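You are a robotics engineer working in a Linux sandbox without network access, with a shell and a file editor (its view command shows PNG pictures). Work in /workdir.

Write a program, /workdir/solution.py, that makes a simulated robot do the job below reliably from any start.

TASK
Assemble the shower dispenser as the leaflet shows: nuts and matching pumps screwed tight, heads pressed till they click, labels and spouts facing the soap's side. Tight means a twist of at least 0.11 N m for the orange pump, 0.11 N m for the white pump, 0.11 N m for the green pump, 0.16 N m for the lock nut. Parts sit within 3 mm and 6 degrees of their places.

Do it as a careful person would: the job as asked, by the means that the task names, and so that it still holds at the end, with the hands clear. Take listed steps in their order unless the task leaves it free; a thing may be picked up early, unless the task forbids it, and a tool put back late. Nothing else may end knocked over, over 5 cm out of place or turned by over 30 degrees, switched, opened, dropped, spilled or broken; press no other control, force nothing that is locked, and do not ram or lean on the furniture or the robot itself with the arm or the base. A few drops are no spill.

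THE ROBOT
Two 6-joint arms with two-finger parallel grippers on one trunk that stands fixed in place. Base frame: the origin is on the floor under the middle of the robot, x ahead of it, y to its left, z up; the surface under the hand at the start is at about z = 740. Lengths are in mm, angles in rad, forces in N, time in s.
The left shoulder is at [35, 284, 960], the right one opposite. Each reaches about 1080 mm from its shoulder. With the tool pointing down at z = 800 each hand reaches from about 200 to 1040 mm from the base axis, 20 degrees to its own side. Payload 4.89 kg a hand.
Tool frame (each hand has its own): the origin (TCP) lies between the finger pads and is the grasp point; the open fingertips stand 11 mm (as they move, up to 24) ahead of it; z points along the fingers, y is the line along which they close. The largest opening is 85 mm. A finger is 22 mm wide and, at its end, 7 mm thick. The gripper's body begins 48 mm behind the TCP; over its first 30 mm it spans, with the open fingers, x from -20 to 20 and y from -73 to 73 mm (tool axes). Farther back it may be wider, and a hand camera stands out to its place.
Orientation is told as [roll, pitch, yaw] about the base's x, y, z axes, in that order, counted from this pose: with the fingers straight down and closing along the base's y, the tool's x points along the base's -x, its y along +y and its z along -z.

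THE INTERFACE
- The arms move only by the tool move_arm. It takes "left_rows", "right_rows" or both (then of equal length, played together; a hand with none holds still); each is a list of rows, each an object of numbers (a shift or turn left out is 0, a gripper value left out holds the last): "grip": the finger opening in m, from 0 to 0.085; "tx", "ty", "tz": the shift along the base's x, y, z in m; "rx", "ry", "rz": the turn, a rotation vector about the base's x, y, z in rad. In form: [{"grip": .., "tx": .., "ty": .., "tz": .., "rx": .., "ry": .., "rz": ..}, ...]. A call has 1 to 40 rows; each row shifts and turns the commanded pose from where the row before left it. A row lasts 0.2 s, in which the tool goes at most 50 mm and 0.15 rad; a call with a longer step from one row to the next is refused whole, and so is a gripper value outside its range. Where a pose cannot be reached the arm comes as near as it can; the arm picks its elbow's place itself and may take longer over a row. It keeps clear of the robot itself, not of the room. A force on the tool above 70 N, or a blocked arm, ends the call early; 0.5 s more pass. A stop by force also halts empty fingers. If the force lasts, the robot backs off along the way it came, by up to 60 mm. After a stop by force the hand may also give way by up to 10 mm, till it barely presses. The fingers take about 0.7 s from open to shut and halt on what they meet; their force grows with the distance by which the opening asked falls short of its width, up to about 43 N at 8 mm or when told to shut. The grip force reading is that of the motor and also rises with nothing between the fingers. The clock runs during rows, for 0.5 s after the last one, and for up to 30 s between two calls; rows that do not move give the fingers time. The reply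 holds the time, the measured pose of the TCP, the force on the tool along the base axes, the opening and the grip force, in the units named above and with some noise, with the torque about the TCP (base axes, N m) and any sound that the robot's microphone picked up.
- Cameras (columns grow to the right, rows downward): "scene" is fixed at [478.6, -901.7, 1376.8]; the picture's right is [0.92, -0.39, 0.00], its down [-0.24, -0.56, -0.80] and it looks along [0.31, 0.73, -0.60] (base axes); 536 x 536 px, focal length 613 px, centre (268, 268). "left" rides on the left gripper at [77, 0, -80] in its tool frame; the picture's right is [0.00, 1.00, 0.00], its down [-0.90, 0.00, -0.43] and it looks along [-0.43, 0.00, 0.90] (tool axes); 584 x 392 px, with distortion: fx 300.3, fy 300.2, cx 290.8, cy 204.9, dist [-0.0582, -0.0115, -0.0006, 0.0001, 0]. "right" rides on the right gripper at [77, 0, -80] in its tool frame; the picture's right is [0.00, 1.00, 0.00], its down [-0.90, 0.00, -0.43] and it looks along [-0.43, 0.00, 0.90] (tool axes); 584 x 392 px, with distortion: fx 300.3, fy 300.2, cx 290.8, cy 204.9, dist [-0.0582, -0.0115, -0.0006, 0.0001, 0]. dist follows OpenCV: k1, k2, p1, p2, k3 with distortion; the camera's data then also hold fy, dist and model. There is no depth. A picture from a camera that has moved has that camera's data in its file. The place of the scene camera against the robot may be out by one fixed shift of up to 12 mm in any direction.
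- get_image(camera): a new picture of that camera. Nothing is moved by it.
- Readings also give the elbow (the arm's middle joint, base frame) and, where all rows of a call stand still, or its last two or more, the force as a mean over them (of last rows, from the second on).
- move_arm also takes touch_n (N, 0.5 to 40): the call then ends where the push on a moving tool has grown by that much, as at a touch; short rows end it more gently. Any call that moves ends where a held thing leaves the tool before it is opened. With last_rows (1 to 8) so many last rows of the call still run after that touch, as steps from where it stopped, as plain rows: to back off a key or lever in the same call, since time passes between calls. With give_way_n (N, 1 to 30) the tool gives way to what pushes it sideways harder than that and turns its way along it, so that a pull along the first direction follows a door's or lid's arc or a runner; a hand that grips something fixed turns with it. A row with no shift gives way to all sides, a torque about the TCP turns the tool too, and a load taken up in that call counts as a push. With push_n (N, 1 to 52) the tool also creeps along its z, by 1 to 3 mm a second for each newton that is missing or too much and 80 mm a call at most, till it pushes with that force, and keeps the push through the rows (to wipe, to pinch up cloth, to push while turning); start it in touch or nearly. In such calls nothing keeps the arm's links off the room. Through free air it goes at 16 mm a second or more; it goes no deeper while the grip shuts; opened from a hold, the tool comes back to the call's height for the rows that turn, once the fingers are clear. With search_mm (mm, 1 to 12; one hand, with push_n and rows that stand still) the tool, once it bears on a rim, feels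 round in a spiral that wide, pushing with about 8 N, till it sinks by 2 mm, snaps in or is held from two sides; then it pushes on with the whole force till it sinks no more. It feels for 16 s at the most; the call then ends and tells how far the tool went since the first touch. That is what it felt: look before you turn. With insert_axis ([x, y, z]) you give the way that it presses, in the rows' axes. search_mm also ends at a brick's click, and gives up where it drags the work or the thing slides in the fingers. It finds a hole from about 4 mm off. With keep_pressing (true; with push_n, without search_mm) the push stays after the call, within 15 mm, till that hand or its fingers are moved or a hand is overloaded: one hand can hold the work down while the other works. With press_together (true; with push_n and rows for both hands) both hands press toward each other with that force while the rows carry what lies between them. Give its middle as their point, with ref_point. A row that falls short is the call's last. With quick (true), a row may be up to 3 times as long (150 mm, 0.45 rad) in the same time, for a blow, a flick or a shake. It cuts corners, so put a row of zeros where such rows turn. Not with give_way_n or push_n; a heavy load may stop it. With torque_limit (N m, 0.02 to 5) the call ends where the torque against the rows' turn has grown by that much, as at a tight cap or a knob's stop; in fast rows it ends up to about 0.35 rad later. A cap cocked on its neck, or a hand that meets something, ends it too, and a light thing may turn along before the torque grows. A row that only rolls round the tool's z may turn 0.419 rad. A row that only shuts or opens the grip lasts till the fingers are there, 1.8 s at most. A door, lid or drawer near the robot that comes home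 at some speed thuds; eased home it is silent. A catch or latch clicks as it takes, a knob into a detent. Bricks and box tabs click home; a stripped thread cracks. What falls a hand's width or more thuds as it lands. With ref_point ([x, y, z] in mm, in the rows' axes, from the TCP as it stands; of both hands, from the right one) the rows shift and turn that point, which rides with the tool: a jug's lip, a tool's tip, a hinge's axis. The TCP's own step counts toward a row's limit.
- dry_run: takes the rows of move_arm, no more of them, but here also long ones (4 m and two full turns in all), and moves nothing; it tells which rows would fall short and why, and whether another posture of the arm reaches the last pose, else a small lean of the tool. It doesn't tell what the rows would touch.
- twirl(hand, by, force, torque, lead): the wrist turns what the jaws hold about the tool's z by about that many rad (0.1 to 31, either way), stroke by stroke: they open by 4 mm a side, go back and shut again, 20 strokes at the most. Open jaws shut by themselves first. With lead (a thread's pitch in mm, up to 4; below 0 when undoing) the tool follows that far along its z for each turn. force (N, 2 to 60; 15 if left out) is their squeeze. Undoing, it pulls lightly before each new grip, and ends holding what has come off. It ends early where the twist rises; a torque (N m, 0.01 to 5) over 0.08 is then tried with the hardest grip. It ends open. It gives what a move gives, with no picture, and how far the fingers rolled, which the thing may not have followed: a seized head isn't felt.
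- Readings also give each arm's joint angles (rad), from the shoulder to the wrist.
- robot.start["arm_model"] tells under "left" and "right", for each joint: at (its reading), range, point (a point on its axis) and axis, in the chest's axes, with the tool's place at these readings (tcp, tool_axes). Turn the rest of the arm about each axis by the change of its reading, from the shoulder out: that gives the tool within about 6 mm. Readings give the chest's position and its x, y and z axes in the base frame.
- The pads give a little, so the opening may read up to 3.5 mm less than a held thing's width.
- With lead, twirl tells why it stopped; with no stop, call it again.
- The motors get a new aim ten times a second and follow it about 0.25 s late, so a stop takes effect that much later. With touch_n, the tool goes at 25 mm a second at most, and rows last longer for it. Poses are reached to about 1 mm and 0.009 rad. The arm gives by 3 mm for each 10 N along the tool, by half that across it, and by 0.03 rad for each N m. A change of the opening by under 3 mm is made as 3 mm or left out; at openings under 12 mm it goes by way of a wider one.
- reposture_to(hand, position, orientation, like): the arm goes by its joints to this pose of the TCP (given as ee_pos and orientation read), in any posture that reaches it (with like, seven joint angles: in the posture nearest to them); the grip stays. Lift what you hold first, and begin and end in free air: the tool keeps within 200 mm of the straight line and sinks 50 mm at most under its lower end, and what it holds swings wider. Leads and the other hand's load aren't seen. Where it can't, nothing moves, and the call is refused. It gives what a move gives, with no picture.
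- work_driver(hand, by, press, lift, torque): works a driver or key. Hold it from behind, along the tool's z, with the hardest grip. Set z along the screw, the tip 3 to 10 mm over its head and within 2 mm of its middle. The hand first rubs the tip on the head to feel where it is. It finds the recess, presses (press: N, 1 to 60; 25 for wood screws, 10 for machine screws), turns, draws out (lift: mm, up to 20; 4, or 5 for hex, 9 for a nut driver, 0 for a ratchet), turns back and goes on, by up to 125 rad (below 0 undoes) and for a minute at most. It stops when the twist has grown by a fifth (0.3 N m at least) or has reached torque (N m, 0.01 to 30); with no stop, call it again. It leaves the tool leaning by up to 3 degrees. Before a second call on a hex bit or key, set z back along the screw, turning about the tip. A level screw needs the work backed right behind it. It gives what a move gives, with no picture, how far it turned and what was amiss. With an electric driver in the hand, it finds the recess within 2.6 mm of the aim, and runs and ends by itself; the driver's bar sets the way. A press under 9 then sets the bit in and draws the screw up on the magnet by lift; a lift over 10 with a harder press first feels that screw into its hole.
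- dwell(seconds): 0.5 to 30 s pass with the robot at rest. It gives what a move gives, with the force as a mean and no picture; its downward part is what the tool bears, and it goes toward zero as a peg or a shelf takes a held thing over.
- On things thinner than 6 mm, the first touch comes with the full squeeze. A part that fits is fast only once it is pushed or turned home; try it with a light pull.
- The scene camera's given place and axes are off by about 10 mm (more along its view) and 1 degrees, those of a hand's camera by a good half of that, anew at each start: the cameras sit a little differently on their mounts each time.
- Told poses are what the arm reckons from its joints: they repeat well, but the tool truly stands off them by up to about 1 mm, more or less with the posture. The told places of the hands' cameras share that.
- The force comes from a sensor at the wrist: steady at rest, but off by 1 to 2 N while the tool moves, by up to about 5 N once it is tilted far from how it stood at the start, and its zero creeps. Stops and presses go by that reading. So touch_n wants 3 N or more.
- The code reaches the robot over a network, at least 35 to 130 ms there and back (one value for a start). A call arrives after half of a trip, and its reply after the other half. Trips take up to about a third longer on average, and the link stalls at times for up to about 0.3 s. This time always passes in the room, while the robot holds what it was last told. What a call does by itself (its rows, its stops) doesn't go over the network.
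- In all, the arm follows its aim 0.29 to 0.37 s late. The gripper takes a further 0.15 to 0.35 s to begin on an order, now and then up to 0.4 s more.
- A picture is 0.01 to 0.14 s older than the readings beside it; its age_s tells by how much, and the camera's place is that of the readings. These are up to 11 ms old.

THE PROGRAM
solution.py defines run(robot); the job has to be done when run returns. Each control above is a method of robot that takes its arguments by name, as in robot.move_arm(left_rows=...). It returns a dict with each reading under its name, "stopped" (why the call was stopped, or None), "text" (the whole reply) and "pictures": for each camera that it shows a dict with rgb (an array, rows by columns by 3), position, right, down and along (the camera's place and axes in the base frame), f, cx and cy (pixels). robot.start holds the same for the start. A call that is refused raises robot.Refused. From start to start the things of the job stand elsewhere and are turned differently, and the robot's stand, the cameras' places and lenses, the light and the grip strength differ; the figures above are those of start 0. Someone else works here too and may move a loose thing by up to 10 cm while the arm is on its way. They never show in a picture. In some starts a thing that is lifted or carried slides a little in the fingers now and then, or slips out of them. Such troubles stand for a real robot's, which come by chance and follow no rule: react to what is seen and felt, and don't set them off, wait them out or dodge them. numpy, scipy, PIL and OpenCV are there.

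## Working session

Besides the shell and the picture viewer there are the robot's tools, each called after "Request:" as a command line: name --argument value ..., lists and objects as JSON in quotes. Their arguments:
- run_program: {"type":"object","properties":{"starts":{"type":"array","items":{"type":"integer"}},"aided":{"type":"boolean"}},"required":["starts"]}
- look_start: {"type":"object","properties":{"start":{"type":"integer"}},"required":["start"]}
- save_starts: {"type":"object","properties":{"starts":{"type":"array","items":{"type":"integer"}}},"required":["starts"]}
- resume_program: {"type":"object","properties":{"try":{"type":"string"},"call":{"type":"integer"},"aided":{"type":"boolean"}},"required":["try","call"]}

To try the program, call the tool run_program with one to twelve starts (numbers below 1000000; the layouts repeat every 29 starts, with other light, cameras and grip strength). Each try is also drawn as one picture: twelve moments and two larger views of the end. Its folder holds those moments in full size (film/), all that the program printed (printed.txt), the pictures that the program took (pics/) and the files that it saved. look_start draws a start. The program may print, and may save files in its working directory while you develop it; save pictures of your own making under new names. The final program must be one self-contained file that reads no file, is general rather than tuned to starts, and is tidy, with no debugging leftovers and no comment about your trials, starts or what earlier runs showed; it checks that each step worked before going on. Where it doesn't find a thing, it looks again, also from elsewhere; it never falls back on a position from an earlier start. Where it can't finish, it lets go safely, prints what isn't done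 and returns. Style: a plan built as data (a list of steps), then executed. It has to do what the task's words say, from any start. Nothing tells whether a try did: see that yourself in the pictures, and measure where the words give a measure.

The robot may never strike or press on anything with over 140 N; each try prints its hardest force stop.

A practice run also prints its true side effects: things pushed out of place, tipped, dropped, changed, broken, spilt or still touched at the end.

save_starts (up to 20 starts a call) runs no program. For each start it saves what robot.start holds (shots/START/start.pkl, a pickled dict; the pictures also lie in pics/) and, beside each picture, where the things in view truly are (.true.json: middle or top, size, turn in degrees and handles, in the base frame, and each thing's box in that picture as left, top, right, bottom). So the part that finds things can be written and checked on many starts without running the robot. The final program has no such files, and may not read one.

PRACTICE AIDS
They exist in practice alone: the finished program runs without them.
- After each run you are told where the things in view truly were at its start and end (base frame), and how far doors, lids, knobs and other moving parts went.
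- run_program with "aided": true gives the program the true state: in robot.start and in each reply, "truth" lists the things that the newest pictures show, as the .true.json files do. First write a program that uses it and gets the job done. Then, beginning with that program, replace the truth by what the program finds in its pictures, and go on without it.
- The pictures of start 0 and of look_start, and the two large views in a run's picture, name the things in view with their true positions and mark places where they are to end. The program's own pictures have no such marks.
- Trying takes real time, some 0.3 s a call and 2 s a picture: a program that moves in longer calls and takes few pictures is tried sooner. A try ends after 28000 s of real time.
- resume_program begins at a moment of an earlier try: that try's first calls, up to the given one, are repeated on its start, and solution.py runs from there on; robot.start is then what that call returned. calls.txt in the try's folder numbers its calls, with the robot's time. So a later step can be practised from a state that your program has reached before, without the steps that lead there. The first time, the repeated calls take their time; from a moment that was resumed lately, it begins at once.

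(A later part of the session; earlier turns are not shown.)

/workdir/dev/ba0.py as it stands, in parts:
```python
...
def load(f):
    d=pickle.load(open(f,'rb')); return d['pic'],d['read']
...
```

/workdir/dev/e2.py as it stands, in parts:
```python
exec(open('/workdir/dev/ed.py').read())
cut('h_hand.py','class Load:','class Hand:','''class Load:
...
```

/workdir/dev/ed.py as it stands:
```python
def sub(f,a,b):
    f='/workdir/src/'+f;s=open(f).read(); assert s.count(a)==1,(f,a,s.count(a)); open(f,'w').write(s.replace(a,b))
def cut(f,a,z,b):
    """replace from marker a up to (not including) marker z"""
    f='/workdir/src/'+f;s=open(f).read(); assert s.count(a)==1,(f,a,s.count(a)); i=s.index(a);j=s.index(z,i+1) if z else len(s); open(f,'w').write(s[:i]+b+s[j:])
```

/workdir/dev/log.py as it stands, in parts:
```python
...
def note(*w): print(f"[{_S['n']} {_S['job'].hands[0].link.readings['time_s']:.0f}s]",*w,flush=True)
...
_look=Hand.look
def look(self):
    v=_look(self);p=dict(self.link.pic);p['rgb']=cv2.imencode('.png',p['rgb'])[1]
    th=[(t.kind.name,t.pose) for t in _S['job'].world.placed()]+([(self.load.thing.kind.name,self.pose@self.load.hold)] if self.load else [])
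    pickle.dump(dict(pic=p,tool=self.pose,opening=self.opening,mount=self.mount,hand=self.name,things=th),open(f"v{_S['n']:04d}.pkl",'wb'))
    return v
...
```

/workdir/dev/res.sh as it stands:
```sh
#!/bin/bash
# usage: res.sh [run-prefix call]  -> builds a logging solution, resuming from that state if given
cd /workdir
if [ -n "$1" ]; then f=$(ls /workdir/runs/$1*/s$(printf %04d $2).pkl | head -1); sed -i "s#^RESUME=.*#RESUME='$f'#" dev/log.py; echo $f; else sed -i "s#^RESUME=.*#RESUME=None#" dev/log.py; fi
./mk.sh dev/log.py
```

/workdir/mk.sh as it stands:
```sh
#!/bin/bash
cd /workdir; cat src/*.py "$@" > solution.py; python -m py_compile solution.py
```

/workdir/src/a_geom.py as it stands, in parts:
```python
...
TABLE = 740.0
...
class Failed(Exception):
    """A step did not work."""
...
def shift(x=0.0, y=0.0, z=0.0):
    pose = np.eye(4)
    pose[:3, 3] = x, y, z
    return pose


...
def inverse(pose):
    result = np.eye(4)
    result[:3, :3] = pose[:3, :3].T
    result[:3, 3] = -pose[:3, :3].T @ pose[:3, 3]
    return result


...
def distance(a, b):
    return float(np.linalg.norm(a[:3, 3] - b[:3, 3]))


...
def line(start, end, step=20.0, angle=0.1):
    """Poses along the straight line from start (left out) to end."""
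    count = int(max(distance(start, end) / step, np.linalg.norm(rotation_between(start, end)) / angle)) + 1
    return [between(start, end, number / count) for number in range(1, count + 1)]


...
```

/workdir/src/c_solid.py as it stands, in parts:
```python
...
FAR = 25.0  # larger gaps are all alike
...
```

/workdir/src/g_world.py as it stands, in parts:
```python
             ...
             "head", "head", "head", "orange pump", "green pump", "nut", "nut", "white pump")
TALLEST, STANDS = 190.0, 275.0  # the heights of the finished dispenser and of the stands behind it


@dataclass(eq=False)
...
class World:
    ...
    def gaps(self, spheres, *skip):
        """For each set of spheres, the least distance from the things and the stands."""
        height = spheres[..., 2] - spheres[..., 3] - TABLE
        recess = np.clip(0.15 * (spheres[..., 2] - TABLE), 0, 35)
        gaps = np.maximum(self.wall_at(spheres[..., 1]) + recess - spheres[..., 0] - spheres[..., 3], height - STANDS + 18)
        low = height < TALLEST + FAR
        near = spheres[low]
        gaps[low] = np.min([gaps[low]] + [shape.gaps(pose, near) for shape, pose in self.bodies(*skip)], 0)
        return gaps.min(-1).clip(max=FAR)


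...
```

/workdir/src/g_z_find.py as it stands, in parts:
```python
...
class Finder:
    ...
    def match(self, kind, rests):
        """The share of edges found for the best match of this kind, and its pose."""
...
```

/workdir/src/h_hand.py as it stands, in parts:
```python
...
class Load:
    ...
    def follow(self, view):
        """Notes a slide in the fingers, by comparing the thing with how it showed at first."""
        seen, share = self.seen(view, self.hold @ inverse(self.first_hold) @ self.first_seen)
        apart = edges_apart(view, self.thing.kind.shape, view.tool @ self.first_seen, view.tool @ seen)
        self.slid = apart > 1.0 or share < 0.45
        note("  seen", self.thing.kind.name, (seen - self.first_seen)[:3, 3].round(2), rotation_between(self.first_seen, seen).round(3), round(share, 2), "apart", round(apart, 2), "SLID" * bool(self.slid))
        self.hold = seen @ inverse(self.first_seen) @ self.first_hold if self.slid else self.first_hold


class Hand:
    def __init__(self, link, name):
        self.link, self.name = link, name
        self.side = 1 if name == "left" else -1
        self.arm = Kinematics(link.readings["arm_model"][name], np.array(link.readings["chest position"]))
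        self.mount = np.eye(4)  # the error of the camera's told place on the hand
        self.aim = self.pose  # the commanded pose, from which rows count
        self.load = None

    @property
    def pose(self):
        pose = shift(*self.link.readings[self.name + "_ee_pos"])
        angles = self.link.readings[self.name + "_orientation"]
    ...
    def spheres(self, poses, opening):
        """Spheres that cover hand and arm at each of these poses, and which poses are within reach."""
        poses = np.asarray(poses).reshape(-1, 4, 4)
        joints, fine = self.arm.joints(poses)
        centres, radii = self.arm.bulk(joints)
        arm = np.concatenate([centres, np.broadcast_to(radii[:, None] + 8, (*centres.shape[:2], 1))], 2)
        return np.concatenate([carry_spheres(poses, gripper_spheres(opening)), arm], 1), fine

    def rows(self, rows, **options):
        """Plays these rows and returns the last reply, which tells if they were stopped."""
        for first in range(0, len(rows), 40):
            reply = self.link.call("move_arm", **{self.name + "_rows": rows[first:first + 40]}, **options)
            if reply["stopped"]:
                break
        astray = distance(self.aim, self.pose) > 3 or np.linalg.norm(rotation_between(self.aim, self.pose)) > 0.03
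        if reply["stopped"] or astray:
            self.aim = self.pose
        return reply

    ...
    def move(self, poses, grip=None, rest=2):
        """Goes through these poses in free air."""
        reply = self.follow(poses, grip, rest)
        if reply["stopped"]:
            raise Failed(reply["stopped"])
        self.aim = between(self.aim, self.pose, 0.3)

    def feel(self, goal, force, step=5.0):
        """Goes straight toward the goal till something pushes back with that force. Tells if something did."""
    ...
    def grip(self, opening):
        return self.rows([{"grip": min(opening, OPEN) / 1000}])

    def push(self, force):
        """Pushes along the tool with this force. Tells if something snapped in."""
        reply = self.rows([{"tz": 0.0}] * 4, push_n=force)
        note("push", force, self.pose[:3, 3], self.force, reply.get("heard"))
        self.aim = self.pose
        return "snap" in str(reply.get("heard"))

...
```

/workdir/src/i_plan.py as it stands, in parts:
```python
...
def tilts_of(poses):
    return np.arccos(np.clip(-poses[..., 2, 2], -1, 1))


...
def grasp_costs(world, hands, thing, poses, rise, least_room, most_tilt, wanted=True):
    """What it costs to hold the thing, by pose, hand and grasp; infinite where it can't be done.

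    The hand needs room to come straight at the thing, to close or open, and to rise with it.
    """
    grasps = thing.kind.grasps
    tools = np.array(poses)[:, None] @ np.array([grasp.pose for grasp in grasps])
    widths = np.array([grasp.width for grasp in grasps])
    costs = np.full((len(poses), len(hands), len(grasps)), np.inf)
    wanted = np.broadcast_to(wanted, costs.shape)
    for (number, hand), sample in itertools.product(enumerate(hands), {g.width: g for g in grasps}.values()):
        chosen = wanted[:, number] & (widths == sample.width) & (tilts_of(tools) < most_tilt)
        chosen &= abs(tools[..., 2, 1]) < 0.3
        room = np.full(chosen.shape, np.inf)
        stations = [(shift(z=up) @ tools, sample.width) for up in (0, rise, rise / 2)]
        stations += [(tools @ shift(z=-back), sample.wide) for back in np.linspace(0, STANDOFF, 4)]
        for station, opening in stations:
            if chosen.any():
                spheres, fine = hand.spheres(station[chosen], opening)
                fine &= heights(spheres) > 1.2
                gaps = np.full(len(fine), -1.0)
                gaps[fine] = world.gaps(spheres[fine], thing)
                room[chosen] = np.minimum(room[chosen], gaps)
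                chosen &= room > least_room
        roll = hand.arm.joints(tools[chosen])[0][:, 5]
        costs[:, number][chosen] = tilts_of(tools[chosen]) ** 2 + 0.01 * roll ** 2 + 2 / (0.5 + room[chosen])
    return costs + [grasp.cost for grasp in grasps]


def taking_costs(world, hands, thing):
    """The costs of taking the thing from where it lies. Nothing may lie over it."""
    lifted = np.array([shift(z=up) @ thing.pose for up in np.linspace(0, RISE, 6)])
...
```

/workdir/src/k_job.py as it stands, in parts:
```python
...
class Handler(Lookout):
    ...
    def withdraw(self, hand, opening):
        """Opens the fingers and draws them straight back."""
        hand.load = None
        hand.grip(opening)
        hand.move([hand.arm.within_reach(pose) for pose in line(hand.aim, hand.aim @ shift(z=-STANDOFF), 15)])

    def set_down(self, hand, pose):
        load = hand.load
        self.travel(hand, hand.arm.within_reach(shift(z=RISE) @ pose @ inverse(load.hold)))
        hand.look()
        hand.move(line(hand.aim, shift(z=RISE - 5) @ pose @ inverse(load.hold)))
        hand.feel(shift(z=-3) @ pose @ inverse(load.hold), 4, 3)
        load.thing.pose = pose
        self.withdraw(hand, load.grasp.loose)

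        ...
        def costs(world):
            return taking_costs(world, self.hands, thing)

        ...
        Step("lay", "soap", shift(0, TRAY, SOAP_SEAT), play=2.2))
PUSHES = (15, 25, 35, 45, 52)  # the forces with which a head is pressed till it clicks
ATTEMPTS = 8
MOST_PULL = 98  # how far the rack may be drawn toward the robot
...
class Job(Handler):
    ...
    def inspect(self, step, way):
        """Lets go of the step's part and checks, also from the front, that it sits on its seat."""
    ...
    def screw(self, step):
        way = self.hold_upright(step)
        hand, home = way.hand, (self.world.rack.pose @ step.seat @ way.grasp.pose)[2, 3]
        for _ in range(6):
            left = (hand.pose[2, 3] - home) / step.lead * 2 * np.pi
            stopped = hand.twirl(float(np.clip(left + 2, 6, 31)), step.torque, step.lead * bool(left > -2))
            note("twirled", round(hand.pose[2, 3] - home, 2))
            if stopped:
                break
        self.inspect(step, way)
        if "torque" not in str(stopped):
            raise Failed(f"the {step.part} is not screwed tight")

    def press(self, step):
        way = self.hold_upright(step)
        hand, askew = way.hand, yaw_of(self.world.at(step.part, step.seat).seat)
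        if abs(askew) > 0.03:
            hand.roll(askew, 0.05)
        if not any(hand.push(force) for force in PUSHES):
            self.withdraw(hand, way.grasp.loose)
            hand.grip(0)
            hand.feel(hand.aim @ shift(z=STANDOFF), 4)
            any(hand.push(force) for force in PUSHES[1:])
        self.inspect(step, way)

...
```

```bash
cd /workdir; cat dev/ed.py; cat > dev/e3.py <<'E'
exec(open('/workdir/dev/ed.py').read())
sub('g_world','''TALLEST, STANDS = 190.0, 275.0  # the heights of the finished dispenser and of the stands behind it
''','''TALLEST, STANDS = 190.0, 275.0  # the heights of the finished dispenser and of the stands behind it
COUNTER = np.array([-390.0, -60.0, 205.0])  # the corner of a counter, from the stands, the side table and the table top
''')
sub('g_world','''        """For each set of spheres, the least distance from the things and the stands."""''','''        """For each set of spheres, the least distance from the things, the stands and the counter."""''')
sub('g_world','''        low = height < TALLEST + FAR
''','''        corner = COUNTER + (min(self.wall[1]), self.side, TABLE)
        gaps = np.minimum(gaps, (spheres[..., :3] - corner).max(-1) - spheres[..., 3])
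        low = height < TALLEST + FAR
''')
sub('h_hand','''        seen, share = self.seen(view, self.hold @ inverse(self.first_hold) @ self.first_seen)
''','''        guess = view.tool @ self.hold @ inverse(self.first_hold) @ self.first_seen
        fits = {sag: self.seen(view, inverse(view.tool) @ shift(z=-sag) @ guess) for sag in range(0, 25, 6)}
        seen, share = fits[max(fits, key=lambda sag: fits[sag][1] - 0.15 * bool(sag))]
''')
sub('h_hand','''        self.load = None

    @property
    def pose''','''        self.load = None
        self.snags = []  # poses at which the arm met something

    @property
    def pose''')
sub('h_hand','''        if reply["stopped"]:
            raise Failed(reply["stopped"])
''','''        if reply["stopped"]:
            self.snags.append(self.pose)
            raise Failed(reply["stopped"])
''')
cut('h_hand','    def push(self, force):','    def look(self):','''    def click(self):
        """Pushes harder and harder, unless the fingers slide. Tells if something snapped in."""
        start = self.pose
        for force in (15, 25, 35, 45, 52):
            heard = str(self.rows([{"tz": 0.0}] * 4, push_n=force).get("heard"))
            note("push", force, self.pose[:3, 3], round(distance(start, self.pose), 1), self.force, heard)
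            self.aim = self.pose
            if "snap" in heard or distance(start, self.pose) > 7:
                break
        return "snap" in heard

''')
sub('i_plan','''        costs[:, number][chosen] = tilts_of(tools[chosen]) ** 2 + 0.01 * roll ** 2 + 2 / (0.5 + room[chosen])
''','''        costs[:, number][chosen] = tilts_of(tools[chosen]) ** 2 + 0.01 * roll ** 2 + 2 / (0.5 + room[chosen])
    for number, hand in enumerate(hands):
        for snag in hand.snags:
            apart = np.linalg.norm((tools - snag)[..., :3, 2:], axis=-2)
            costs[:, number] += 5 * (apart < (0.15, 150)).all(-1)
''')
sub('k_job','''        hand.feel(shift(z=-3) @ pose @ inverse(load.hold), 4, 3)
''','''        sag = max((pose @ inverse(load.hold) - pose @ inverse(load.first_hold))[2, 3], 0)
        hand.feel(shift(z=-3 - sag) @ pose @ inverse(load.hold), 4, 3)
''')
sub('k_job','''PUSHES = (15, 25, 35, 45, 52)  # the forces with which a head is pressed till it clicks
''','')
cut('k_job','        if not any(hand.push(force) for force in PUSHES):','        self.inspect(step, way)\n\n    def attempt','''        above = shift(z=20) @ hand.pose
        if not hand.click():
            self.withdraw(hand, way.grasp.loose)
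            hand.grip(0)
            hand.move(line(hand.aim, above, 10))
            hand.feel(shift(z=-20) @ above, 4, 2)
            hand.click()
''')
E
python dev/e3.py; grep -h " push " runs/026*/log.txt | python -c "
import sys,re,collections
D=collections.defaultdict(list);z0=None
for l in sys.stdin:
    m=re.match(r'.*push (\d+) \[(.*?)\] \[(.*?)\] (\S+)',l)
    if not m: continue
    f=int(m[1]);z=float(m[2].split()[2])
    if f==15: z0=z
    D[f,m[4]].append(round(z0-z,1))
for k in sorted(D): print(k,sorted(D[k]))
"; grep -A1 -h lowered runs/026*/log.txt | grep -B1 "push 15" | head -12
```

```text
def sub(f,a,b):
    f='/workdir/src/'+f;s=open(f).read(); assert s.count(a)==1,(f,a,s.count(a)); open(f,'w').write(s.replace(a,b))
def cut(f,a,z,b):
    """replace from marker a up to (not including) marker z"""
    f='/workdir/src/'+f;s=open(f).read(); assert s.count(a)==1,(f,a,s.count(a)); i=s.index(a);j=s.index(z,i+1) if z else len(s); open(f,'w').write(s[:i]+b+s[j:])
(15, 'None') [0.0, 0.0, 0.0, 0.0, 0.0, 0.0, 0.0, 0.0, 0.0, 0.0, 0.0, 0.0, 0.0, 0.0, 0.0, 0.0, 0.0, 0.0, 0.0, 0.0, 0.0, 0.0, 0.0, 0.0, 0.0, 0.0, 0.0, 0.0, 0.0, 0.0, 0.0, 0.0, 0.0]
(25, 'None') [0.7, 1.4, 1.5, 1.6, 1.6, 1.6, 1.6, 1.7, 1.7, 1.7, 1.7, 1.7, 1.7, 1.8, 1.9, 1.9]
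(25, 'snap') [-8.7, 4.2, 4.4, 4.5, 4.5, 4.7, 4.7, 4.7, 4.8, 4.8, 4.8, 4.9, 4.9, 4.9, 5.1, 5.2, 5.2, 5.2]
(35, 'None') [3.8, 5.3, 5.7]
(35, 'snap') [6.1, 6.3, 6.3, 6.4, 6.5, 6.5, 6.7, 7.1, 7.8, 8.4, 8.4, 8.5, 9.8]
(45, 'None') [19.0]
(45, 'snap') [12.1, 18.5]
(52, 'None') [21.7]
[389 1474s] lowered [0.1  0.33 5.6 ]
[390 1475s] push 15 [802.2 -30.1 919.9] [-1.4  0.7 12.4] None
--
[427 1557s] lowered [-0.17 -0.12  6.3 ]
[428 1558s] push 15 [ 812.6 -101.6  920.1] [-3.7 -0.8 16. ] None
--
[474 1659s] lowered [ 0.12 -0.28  5.8 ]
[475 1661s] push 15 [ 822.8 -172.8  919.9] [-3.5 -0.4 14.3] None
--
[382 1411s] lowered [-0.04  0.11  6.  ]
[383 1413s] push 15 [795.7 105.4 921. ] [-3.  -0.2 15.4] None
--Traceback (most recent call last):
  File "/workdir/dev/e3.py", line 2, in <module>
    sub('g_world','''TALLEST, STANDS = 190.0, 275.0  # the heights of the finished dispenser and of the stands behind it
    ~~~^^^^^^^^^^^^^^^^^^^^^^^^^^^^^^^^^^^^^^^^^^^^^^^^^^^^^^^^^^^^^^^^^^^^^^^^^^^^^^^^^^^^^^^^^^^^^^^^^^^^^^^^^^^^^^^^^
    ''','''TALLEST, STANDS = 190.0, 275.0  # the heights of the finished dispenser and of the stands behind it
    ^^^^^^^^^^^^^^^^^^^^^^^^^^^^^^^^^^^^^^^^^^^^^^^^^^^^^^^^^^^^^^^^^^^^^^^^^^^^^^^^^^^^^^^^^^^^^^^^^^^^^^^^^^
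    COUNTER = np.array([-390.0, -60.0, 205.0])  # the corner of a counter, from the stands, the side table and the table top
    ^^^^^^^^^^^^^^^^^^^^^^^^^^^^^^^^^^^^^^^^^^^^^^^^^^^^^^^^^^^^^^^^^^^^^^^^^^^^^^^^^^^^^^^^^^^^^^^^^^^^^^^^^^^^^^^^^^^^^^^^
    ''')
    ^^^^
  File "<string>", line 2, in sub
FileNotFoundError: [Errno 2] No such file or directory: '/workdir/src/g_world'
```

```bash
cd /workdir; sed -i "s#f='/workdir/src/'+f;#f='/workdir/src/'+f.removesuffix('.py')+'.py';#" dev/ed.py; python dev/e3.py; cat dev/dry.py dev/all.sh; cat src/d_parts.py
```

```text
exec(open('/workdir/dev/offline.py').read())
LOG=[]
def note(*w):
    if os.environ.get('V'): print(*w)
    if w[0]=='take': LOG.append(f"{w[1].replace('orange','o').replace('white','w').replace('green','g').replace(' bottle','B').replace(' pump','P')}:{w[2][0]}")
    if w[0]=='pull' and w[1]: LOG.append(f'PULL{w[1]}')
def setpose(h,P):
    h.link.readings[h.name+'_ee_pos']=P[:3,3].copy();h.link.readings[h.name+'_orientation']=Rotation.from_matrix(P[:3,:3]@DOWN[:3,:3].T).as_euler('xyz')
def rows(self,rows,**o):
    for r in rows:
        assert np.linalg.norm([r.get(k,0) for k in('tx','ty','tz')])<0.05 and np.linalg.norm([r.get(k,0) for k in('rx','ry','rz')])<0.15,r
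        if 'grip' in r: self.link.readings[self.name+'_gripper_width']=r['grip']*1000+(10 if len(rows)==1 and sys._getframe(2).f_code.co_name=='close_in' else 0)
    if not self.arm.joints(self.aim)[1][0]: LOG.append('UNREACH')
    setpose(self,self.aim);return {'stopped':None,'heard':'snap'}
Hand.rows=rows
Hand.look=lambda s:None
Load.seen=lambda s,v,g:(g,1.0)
Lookout.measure=lambda *a:None
fit_edges=lambda s,p,*a:(p,1.0)
label_evidence=lambda *a:np.ones(4)
def twirl(self,*a):
    P=[self.aim@turn(z=t) for t in np.arange(0,6.28,0.2)];th=[t for t in job.world.placed() if t.seat is not None or t is job.world.rack]
    g=job.world.gaps(self.spheres(P,self.opening+8)[0],*th).min()
    if g<10: LOG.append(f'TWIRL{g:.0f}')
    return "torque"
Hand.twirl=twirl
_la=Lookout.look_at
def la(s,*a):
    r=_la(s,*a)
    if not r: LOG.append('NOVIEW')
    return r
Lookout.look_at=la
for r in sys.argv[1:]:
    t0=time.time();run_=R(r);n=int(run_.split('start')[-1])%29;job=Job(Rb(n));job.world=saved_world(run_);LOG.clear()
    try:
        job.make_room();LOG.append('|')
        for step in PLAN: getattr(job,step.action)(step)
        for h in job.hands: job.park(h)
    except Failed as f:
        LOG.append(f'FAILED {f}')
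        if os.environ.get('V'): raise
    print(n,f'{time.time()-t0:.0f}s',' '.join(LOG),flush=True)
#!/bin/bash
# usage: all.sh script ; runs it on all survey folders, two at a time
export OMP_NUM_THREADS=1 OPENBLAS_NUM_THREADS=1; cd /workdir
L=($(ls runs | grep -E '^0(19|20|21)_' | sort -t t -k3 -n))
python $1 ${L[@]:0:15} > /tmp/a.txt 2>&1 & python $1 ${L[@]:15} > /tmp/b.txt 2>&1; wait; cat /tmp/a.txt /tmp/b.txt


# The rack's frame: x along the pockets, the tray toward -y, the origin on the table under the middle pocket.
PITCH, POST, FLOOR, TRAY = 72.0, 126.0, 6.0, -66.0
SHOULDER, BOTTLE_TOP, STUD_TOP, BAR_THICKNESS = 100.0, 126.0, 125.3, 5.0
NUT_SEAT, PUMP_SEAT, HEAD_SEAT, SOAP_SEAT = 111.0, 126.5, 143.7, 10.3
COLLAR = 14.2  # the radius of a pump's collar


def rack_shape():
    solids = [Solid(280, 66, 0, 5.5, y=2.4, colour="steel", traced=False),
              Solid(99.7, 69, 0, 5.5, y=-65.1, colour="steel", traced=False),
              Solid(280, 1.8, 5.5, 65.6, y=34.7, traced=False)]
    rim = [(140, 33.8), (140, -30.6), (49.8, -30.6), (49.8, -99.6), (0, -99.6)]
    lip = [(12, 28.1), (38.5, 28.1), (38.5, -28.1), (12, -28.1), (12, -31.1), (41.5, -31.1), (41.5, 31.1), (12, 31.1)]
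    curves = [outline(280, 1.8, 0, 65.6, y=34.7), outline(200.4, 56.4, 0, 21.1)]
    for side in (-1, 1):
        solids += [cylinder(11.5, 5.5, 106.5, x=side * POST), cylinder(5.8, 106.5, STUD_TOP, x=side * POST),
                   Solid(200.4, 3, 5.5, 21.1, y=side * 26.7, traced=False),
                   Solid(3, 62.2, 5.5, 12.1, x=side * 40, y=TRAY, traced=False)]
        curves += [np.array([(side * 140, 33.8, 65.6)] + [(side * x, y, 5.5) for x, y in rim]),
                   np.array([(side * x, TRAY + y, 12.1) for x, y in lip + lip[:1]]),
                   outline(15.6, 50.4, 0, 21.1, side * PITCH / 2)]
    for x in (-PITCH, 0, PITCH):
        curves.append(outline(50.4, 50.4, 0, 21.1, x))
        solids += [Solid(3, 50.4, 5.5, 21.1, x=x + side * 26.7, traced=False) for side in (-1, 1)]
    return Shape(solids, curves)


def bottle_shape(colour):
    """The label is on the face toward -y."""
    return Shape([Solid(47.2, 47.2, 0, SHOULDER, corner=4.5, edge=3, colour=colour + " black"),
                  cylinder(22, SHOULDER, BOTTLE_TOP)], [ring(16.5, BOTTLE_TOP), ring(22, BOTTLE_TOP)])


def pump_shape(colour):
    """The origin is the middle of the collar, the stem points along z."""
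    return Shape([cylinder(2 * COLLAR, -8.9, 8.9, edge=1, colour=colour), cylinder(13.6, 8.9, 17, colour=colour),
                  cylinder(7.5, 17, 25.7, edge=1.5, colour=colour), cylinder(10, -25, -8.9, colour="white"),
                  cylinder(5, -71, -25, colour="white")])


RACK = rack_shape()
BAR = Shape([Solid(279.5, 39.6, 0, BAR_THICKNESS, corner=8, colour="black")],
            [ring(25.3, BAR_THICKNESS, x) for x in (-PITCH, 0, PITCH)]
            + [ring(7.8, BAR_THICKNESS, x) for x in (-POST, POST)])
BAR_REST = Shape([Solid(85, 14, 0, 12)] + [Solid(11, 60, 0, 12, x=x) for x in (-37, 37)])
NUT = Shape([cylinder(23.5, 0, 14, colour="steel", traced=False)], [ring(22.8, 14), ring(6, 14)])
HEAD = Shape([cylinder(23.8, 11, 20.8, edge=1.5, colour="black"), cylinder(16.5, 0, 11, colour="black"),
              Solid(6.8, 21.6, 13.2, 20, corner=1, edge=1, y=-18.8, colour="black")])  # the spout points to -y
DISH = Shape([Solid(74.2, 53.6, 3, 16, corner=8, colour="teal"), Solid(70, 50, 0, 3, corner=6, traced=False)],
             [outline(69, 48.5, 5.5, 16)])
SOAP = Shape([Solid(60.8, 39.2, 0, 21.5, corner=5.8, edge=4, colour="pink")])
HOLDER = Shape([Solid(189.5, 46.5, 69, 74, corner=6), Solid(189.5, 69.5, 0, 6.5, corner=2, blends=True)]
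               + [Solid(7.5, 46.5, 6.5, 69, x=x) for x in (-90, 90)]
               + [cylinder(16, 72, 73.5, x=x, colour="creased", traced=False) for x in (-60, 0, 60)],
               [ring(14, 74, x) for x in (-60, 0, 60)])

# What nuts, pumps and heads go onto, each in the frame of the part when it is home.
STUD = Shape([cylinder(5.8, 0.5, 14.3)], [ring(5.8, 14.3)])
NECK = Shape([cylinder(22, -15, 5.5)], [ring(16.5, 5.5), ring(22, 5.5)])
STEM = Shape([cylinder(2 * COLLAR, -26.1, -8.3, edge=1), cylinder(13.6, -8.3, -0.2), cylinder(7.5, -0.2, 8.5, edge=1.5)])
```

```bash
cd /workdir; sed -i 's/job.world=saved_world(run_);LOG.clear()/job.world=saved_world(run_);job.world.side=job.world.rack.pose[1,3]-533;LOG.clear()/' dev/dry.py; dev/all.sh dev/dry.py | cut -c1-230
```

```text
0 18s | oB:r wB:r gB:r bar:r nut:r nut:r oP:r wP:r wP:r gP:r head:l head:l head:r head:l head:r dish:l soap:r
1 18s | oB:r wB:r gB:r bar:r nut:l nut:r oP:r wP:r gP:r head:l head:r head:l head:r dish:l soap:r soap:l
2 21s | oB:r wB:r gB:r bar:r nut:l nut:r oP:r wP:r gP:r gP:r head:l head:l head:r head:l head:r dish:l soap:l soap:l
3 21s | oB:r wB:r gB:r bar:l nut:l nut:r oP:l wP:r wP:r gP:r gP:r head:l head:l head:l dish:l soap:l
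4 20s | oB:r wB:r gB:r bar:r nut:r wP:r nut:r oP:r wP:r gP:r gP:l head:l head:r head:l head:r dish:l soap:l
5 20s | oB:r wB:r gB:l bar:r nut:r nut:l nut:r oP:r wP:r gP:r head:l head:l head:l head:r dish:l soap:l
6 22s | oB:l wB:r gB:r bar:r nut:l nut:r oP:r oP:r wP:r wP:r gP:r head:l head:l head:l dish:l soap:l soap:l
7 31s | oB:r wB:r gB:r bar:r PULL63 head:l nut:l soap:r nut:l nut:l nut:r nut:r oP:r oP:l wP:l wP:r gP:r head:r head:l head:r head:l head:r dish:l soap:r soap:l
8 17s | oB:r wB:r gB:r bar:r nut:r nut:r oP:r wP:r wP:r gP:r head:l head:r head:l head:r dish:r soap:l
9 17s | oB:r wB:r gB:r bar:r nut:l nut:r oP:r wP:r wP:l gP:r head:l head:l head:l head:r dish:l soap:l
10 17s | oB:r wB:r gB:r bar:r nut:l nut:r nut:r oP:l wP:r gP:r head:l head:r head:l head:r head:r dish:l soap:l
11 21s | oB:r wB:r gB:r bar:r nut:l nut:r oP:r wP:r wP:l gP:r gP:l head:l head:l head:r head:r head:r dish:l soap:l
12 18s | oB:r wB:r gB:r bar:r nut:r nut:r oP:r oP:l wP:r gP:r head:l head:l head:r head:l head:r dish:l soap:l
13 25s | oB:r wB:r gB:r bar:r nut:l nut:r oP:r oP:l wP:r wP:l gP:r gP:l head:l head:l head:r head:l head:r dish:r dish:l soap:l
14 18s | oB:r wB:r gB:r bar:r nut:r nut:r oP:r wP:r wP:r gP:r head:r head:l head:r head:l head:r dish:l soap:l
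15 19s | oB:l wB:r gB:r bar:r nut:l nut:r oP:r oP:r wP:r gP:r head:r head:l head:r head:r head:r dish:l soap:r
16 21s | oB:l wB:r gB:r bar:r nut:r nut:r nut:r oP:r oP:l wP:r gP:r head:l head:l head:r head:l head:r dish:l soap:l
17 25s | oB:r wB:r gB:r NOVIEW bar:l PULL35 nut:r nut:r NOVIEW oP:r wP:r gP:r head:l head:l head:l dish:l soap:l
18 17s | oB:r wB:r gB:r bar:r nut:r nut:r oP:r oP:l wP:r gP:l head:l head:r head:r dish:l soap:r
19 16s | oB:r wB:r gB:r bar:r nut:r nut:r oP:r wP:r gP:r head:r head:r head:l head:r dish:l soap:l
20 20s | oB:r wB:r gB:r bar:r nut:r nut:r oP:r oP:l wP:r gP:r head:l head:l head:r head:r head:r dish:l soap:l
21 22s | oB:r wB:r gB:r bar:r nut:l nut:r oP:r oP:r wP:r wP:r gP:l head:l head:l head:r head:r dish:l soap:l
22 23s | oB:l wB:r gB:r bar:r nut:l nut:r nut:r oP:r oP:r wP:r wP:r gP:r gP:r head:l head:l head:l dish:l soap:l
23 24s nut:r | oB:r wB:r gB:r bar:r nut:r nut:r oP:r oP:l wP:r wP:l gP:r gP:l head:l head:l head:r head:l head:r dish:l soap:r
24 22s | oB:r wB:r gB:r bar:r nut:r nut:l nut:r nut:r oP:r wP:r gP:l gP:l head:l head:l head:l head:r dish:l soap:l
25 21s soap:r | oB:r wB:r gB:r bar:r nut:l nut:l nut:r oP:r wP:r gP:r gP:r head:l head:l head:r head:l head:r dish:l soap:l
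26 18s | oB:l wB:r gB:r bar:r nut:l nut:r oP:r wP:l gP:r gP:l head:l head:l head:l head:r dish:l soap:l soap:l
27 21s | oB:r wB:r gB:l bar:r nut:l nut:r nut:r oP:r oP:r wP:r wP:l gP:r head:l head:r head:l head:r dish:l soap:l
28 16s | oB:r wB:r gB:r bar:r nut:r nut:r oP:r wP:r gP:r head:l head:r head:l head:r dish:l soap:r soap:l
```

```bash
cd /workdir; dev/res.sh
```

```text
(no output)
```

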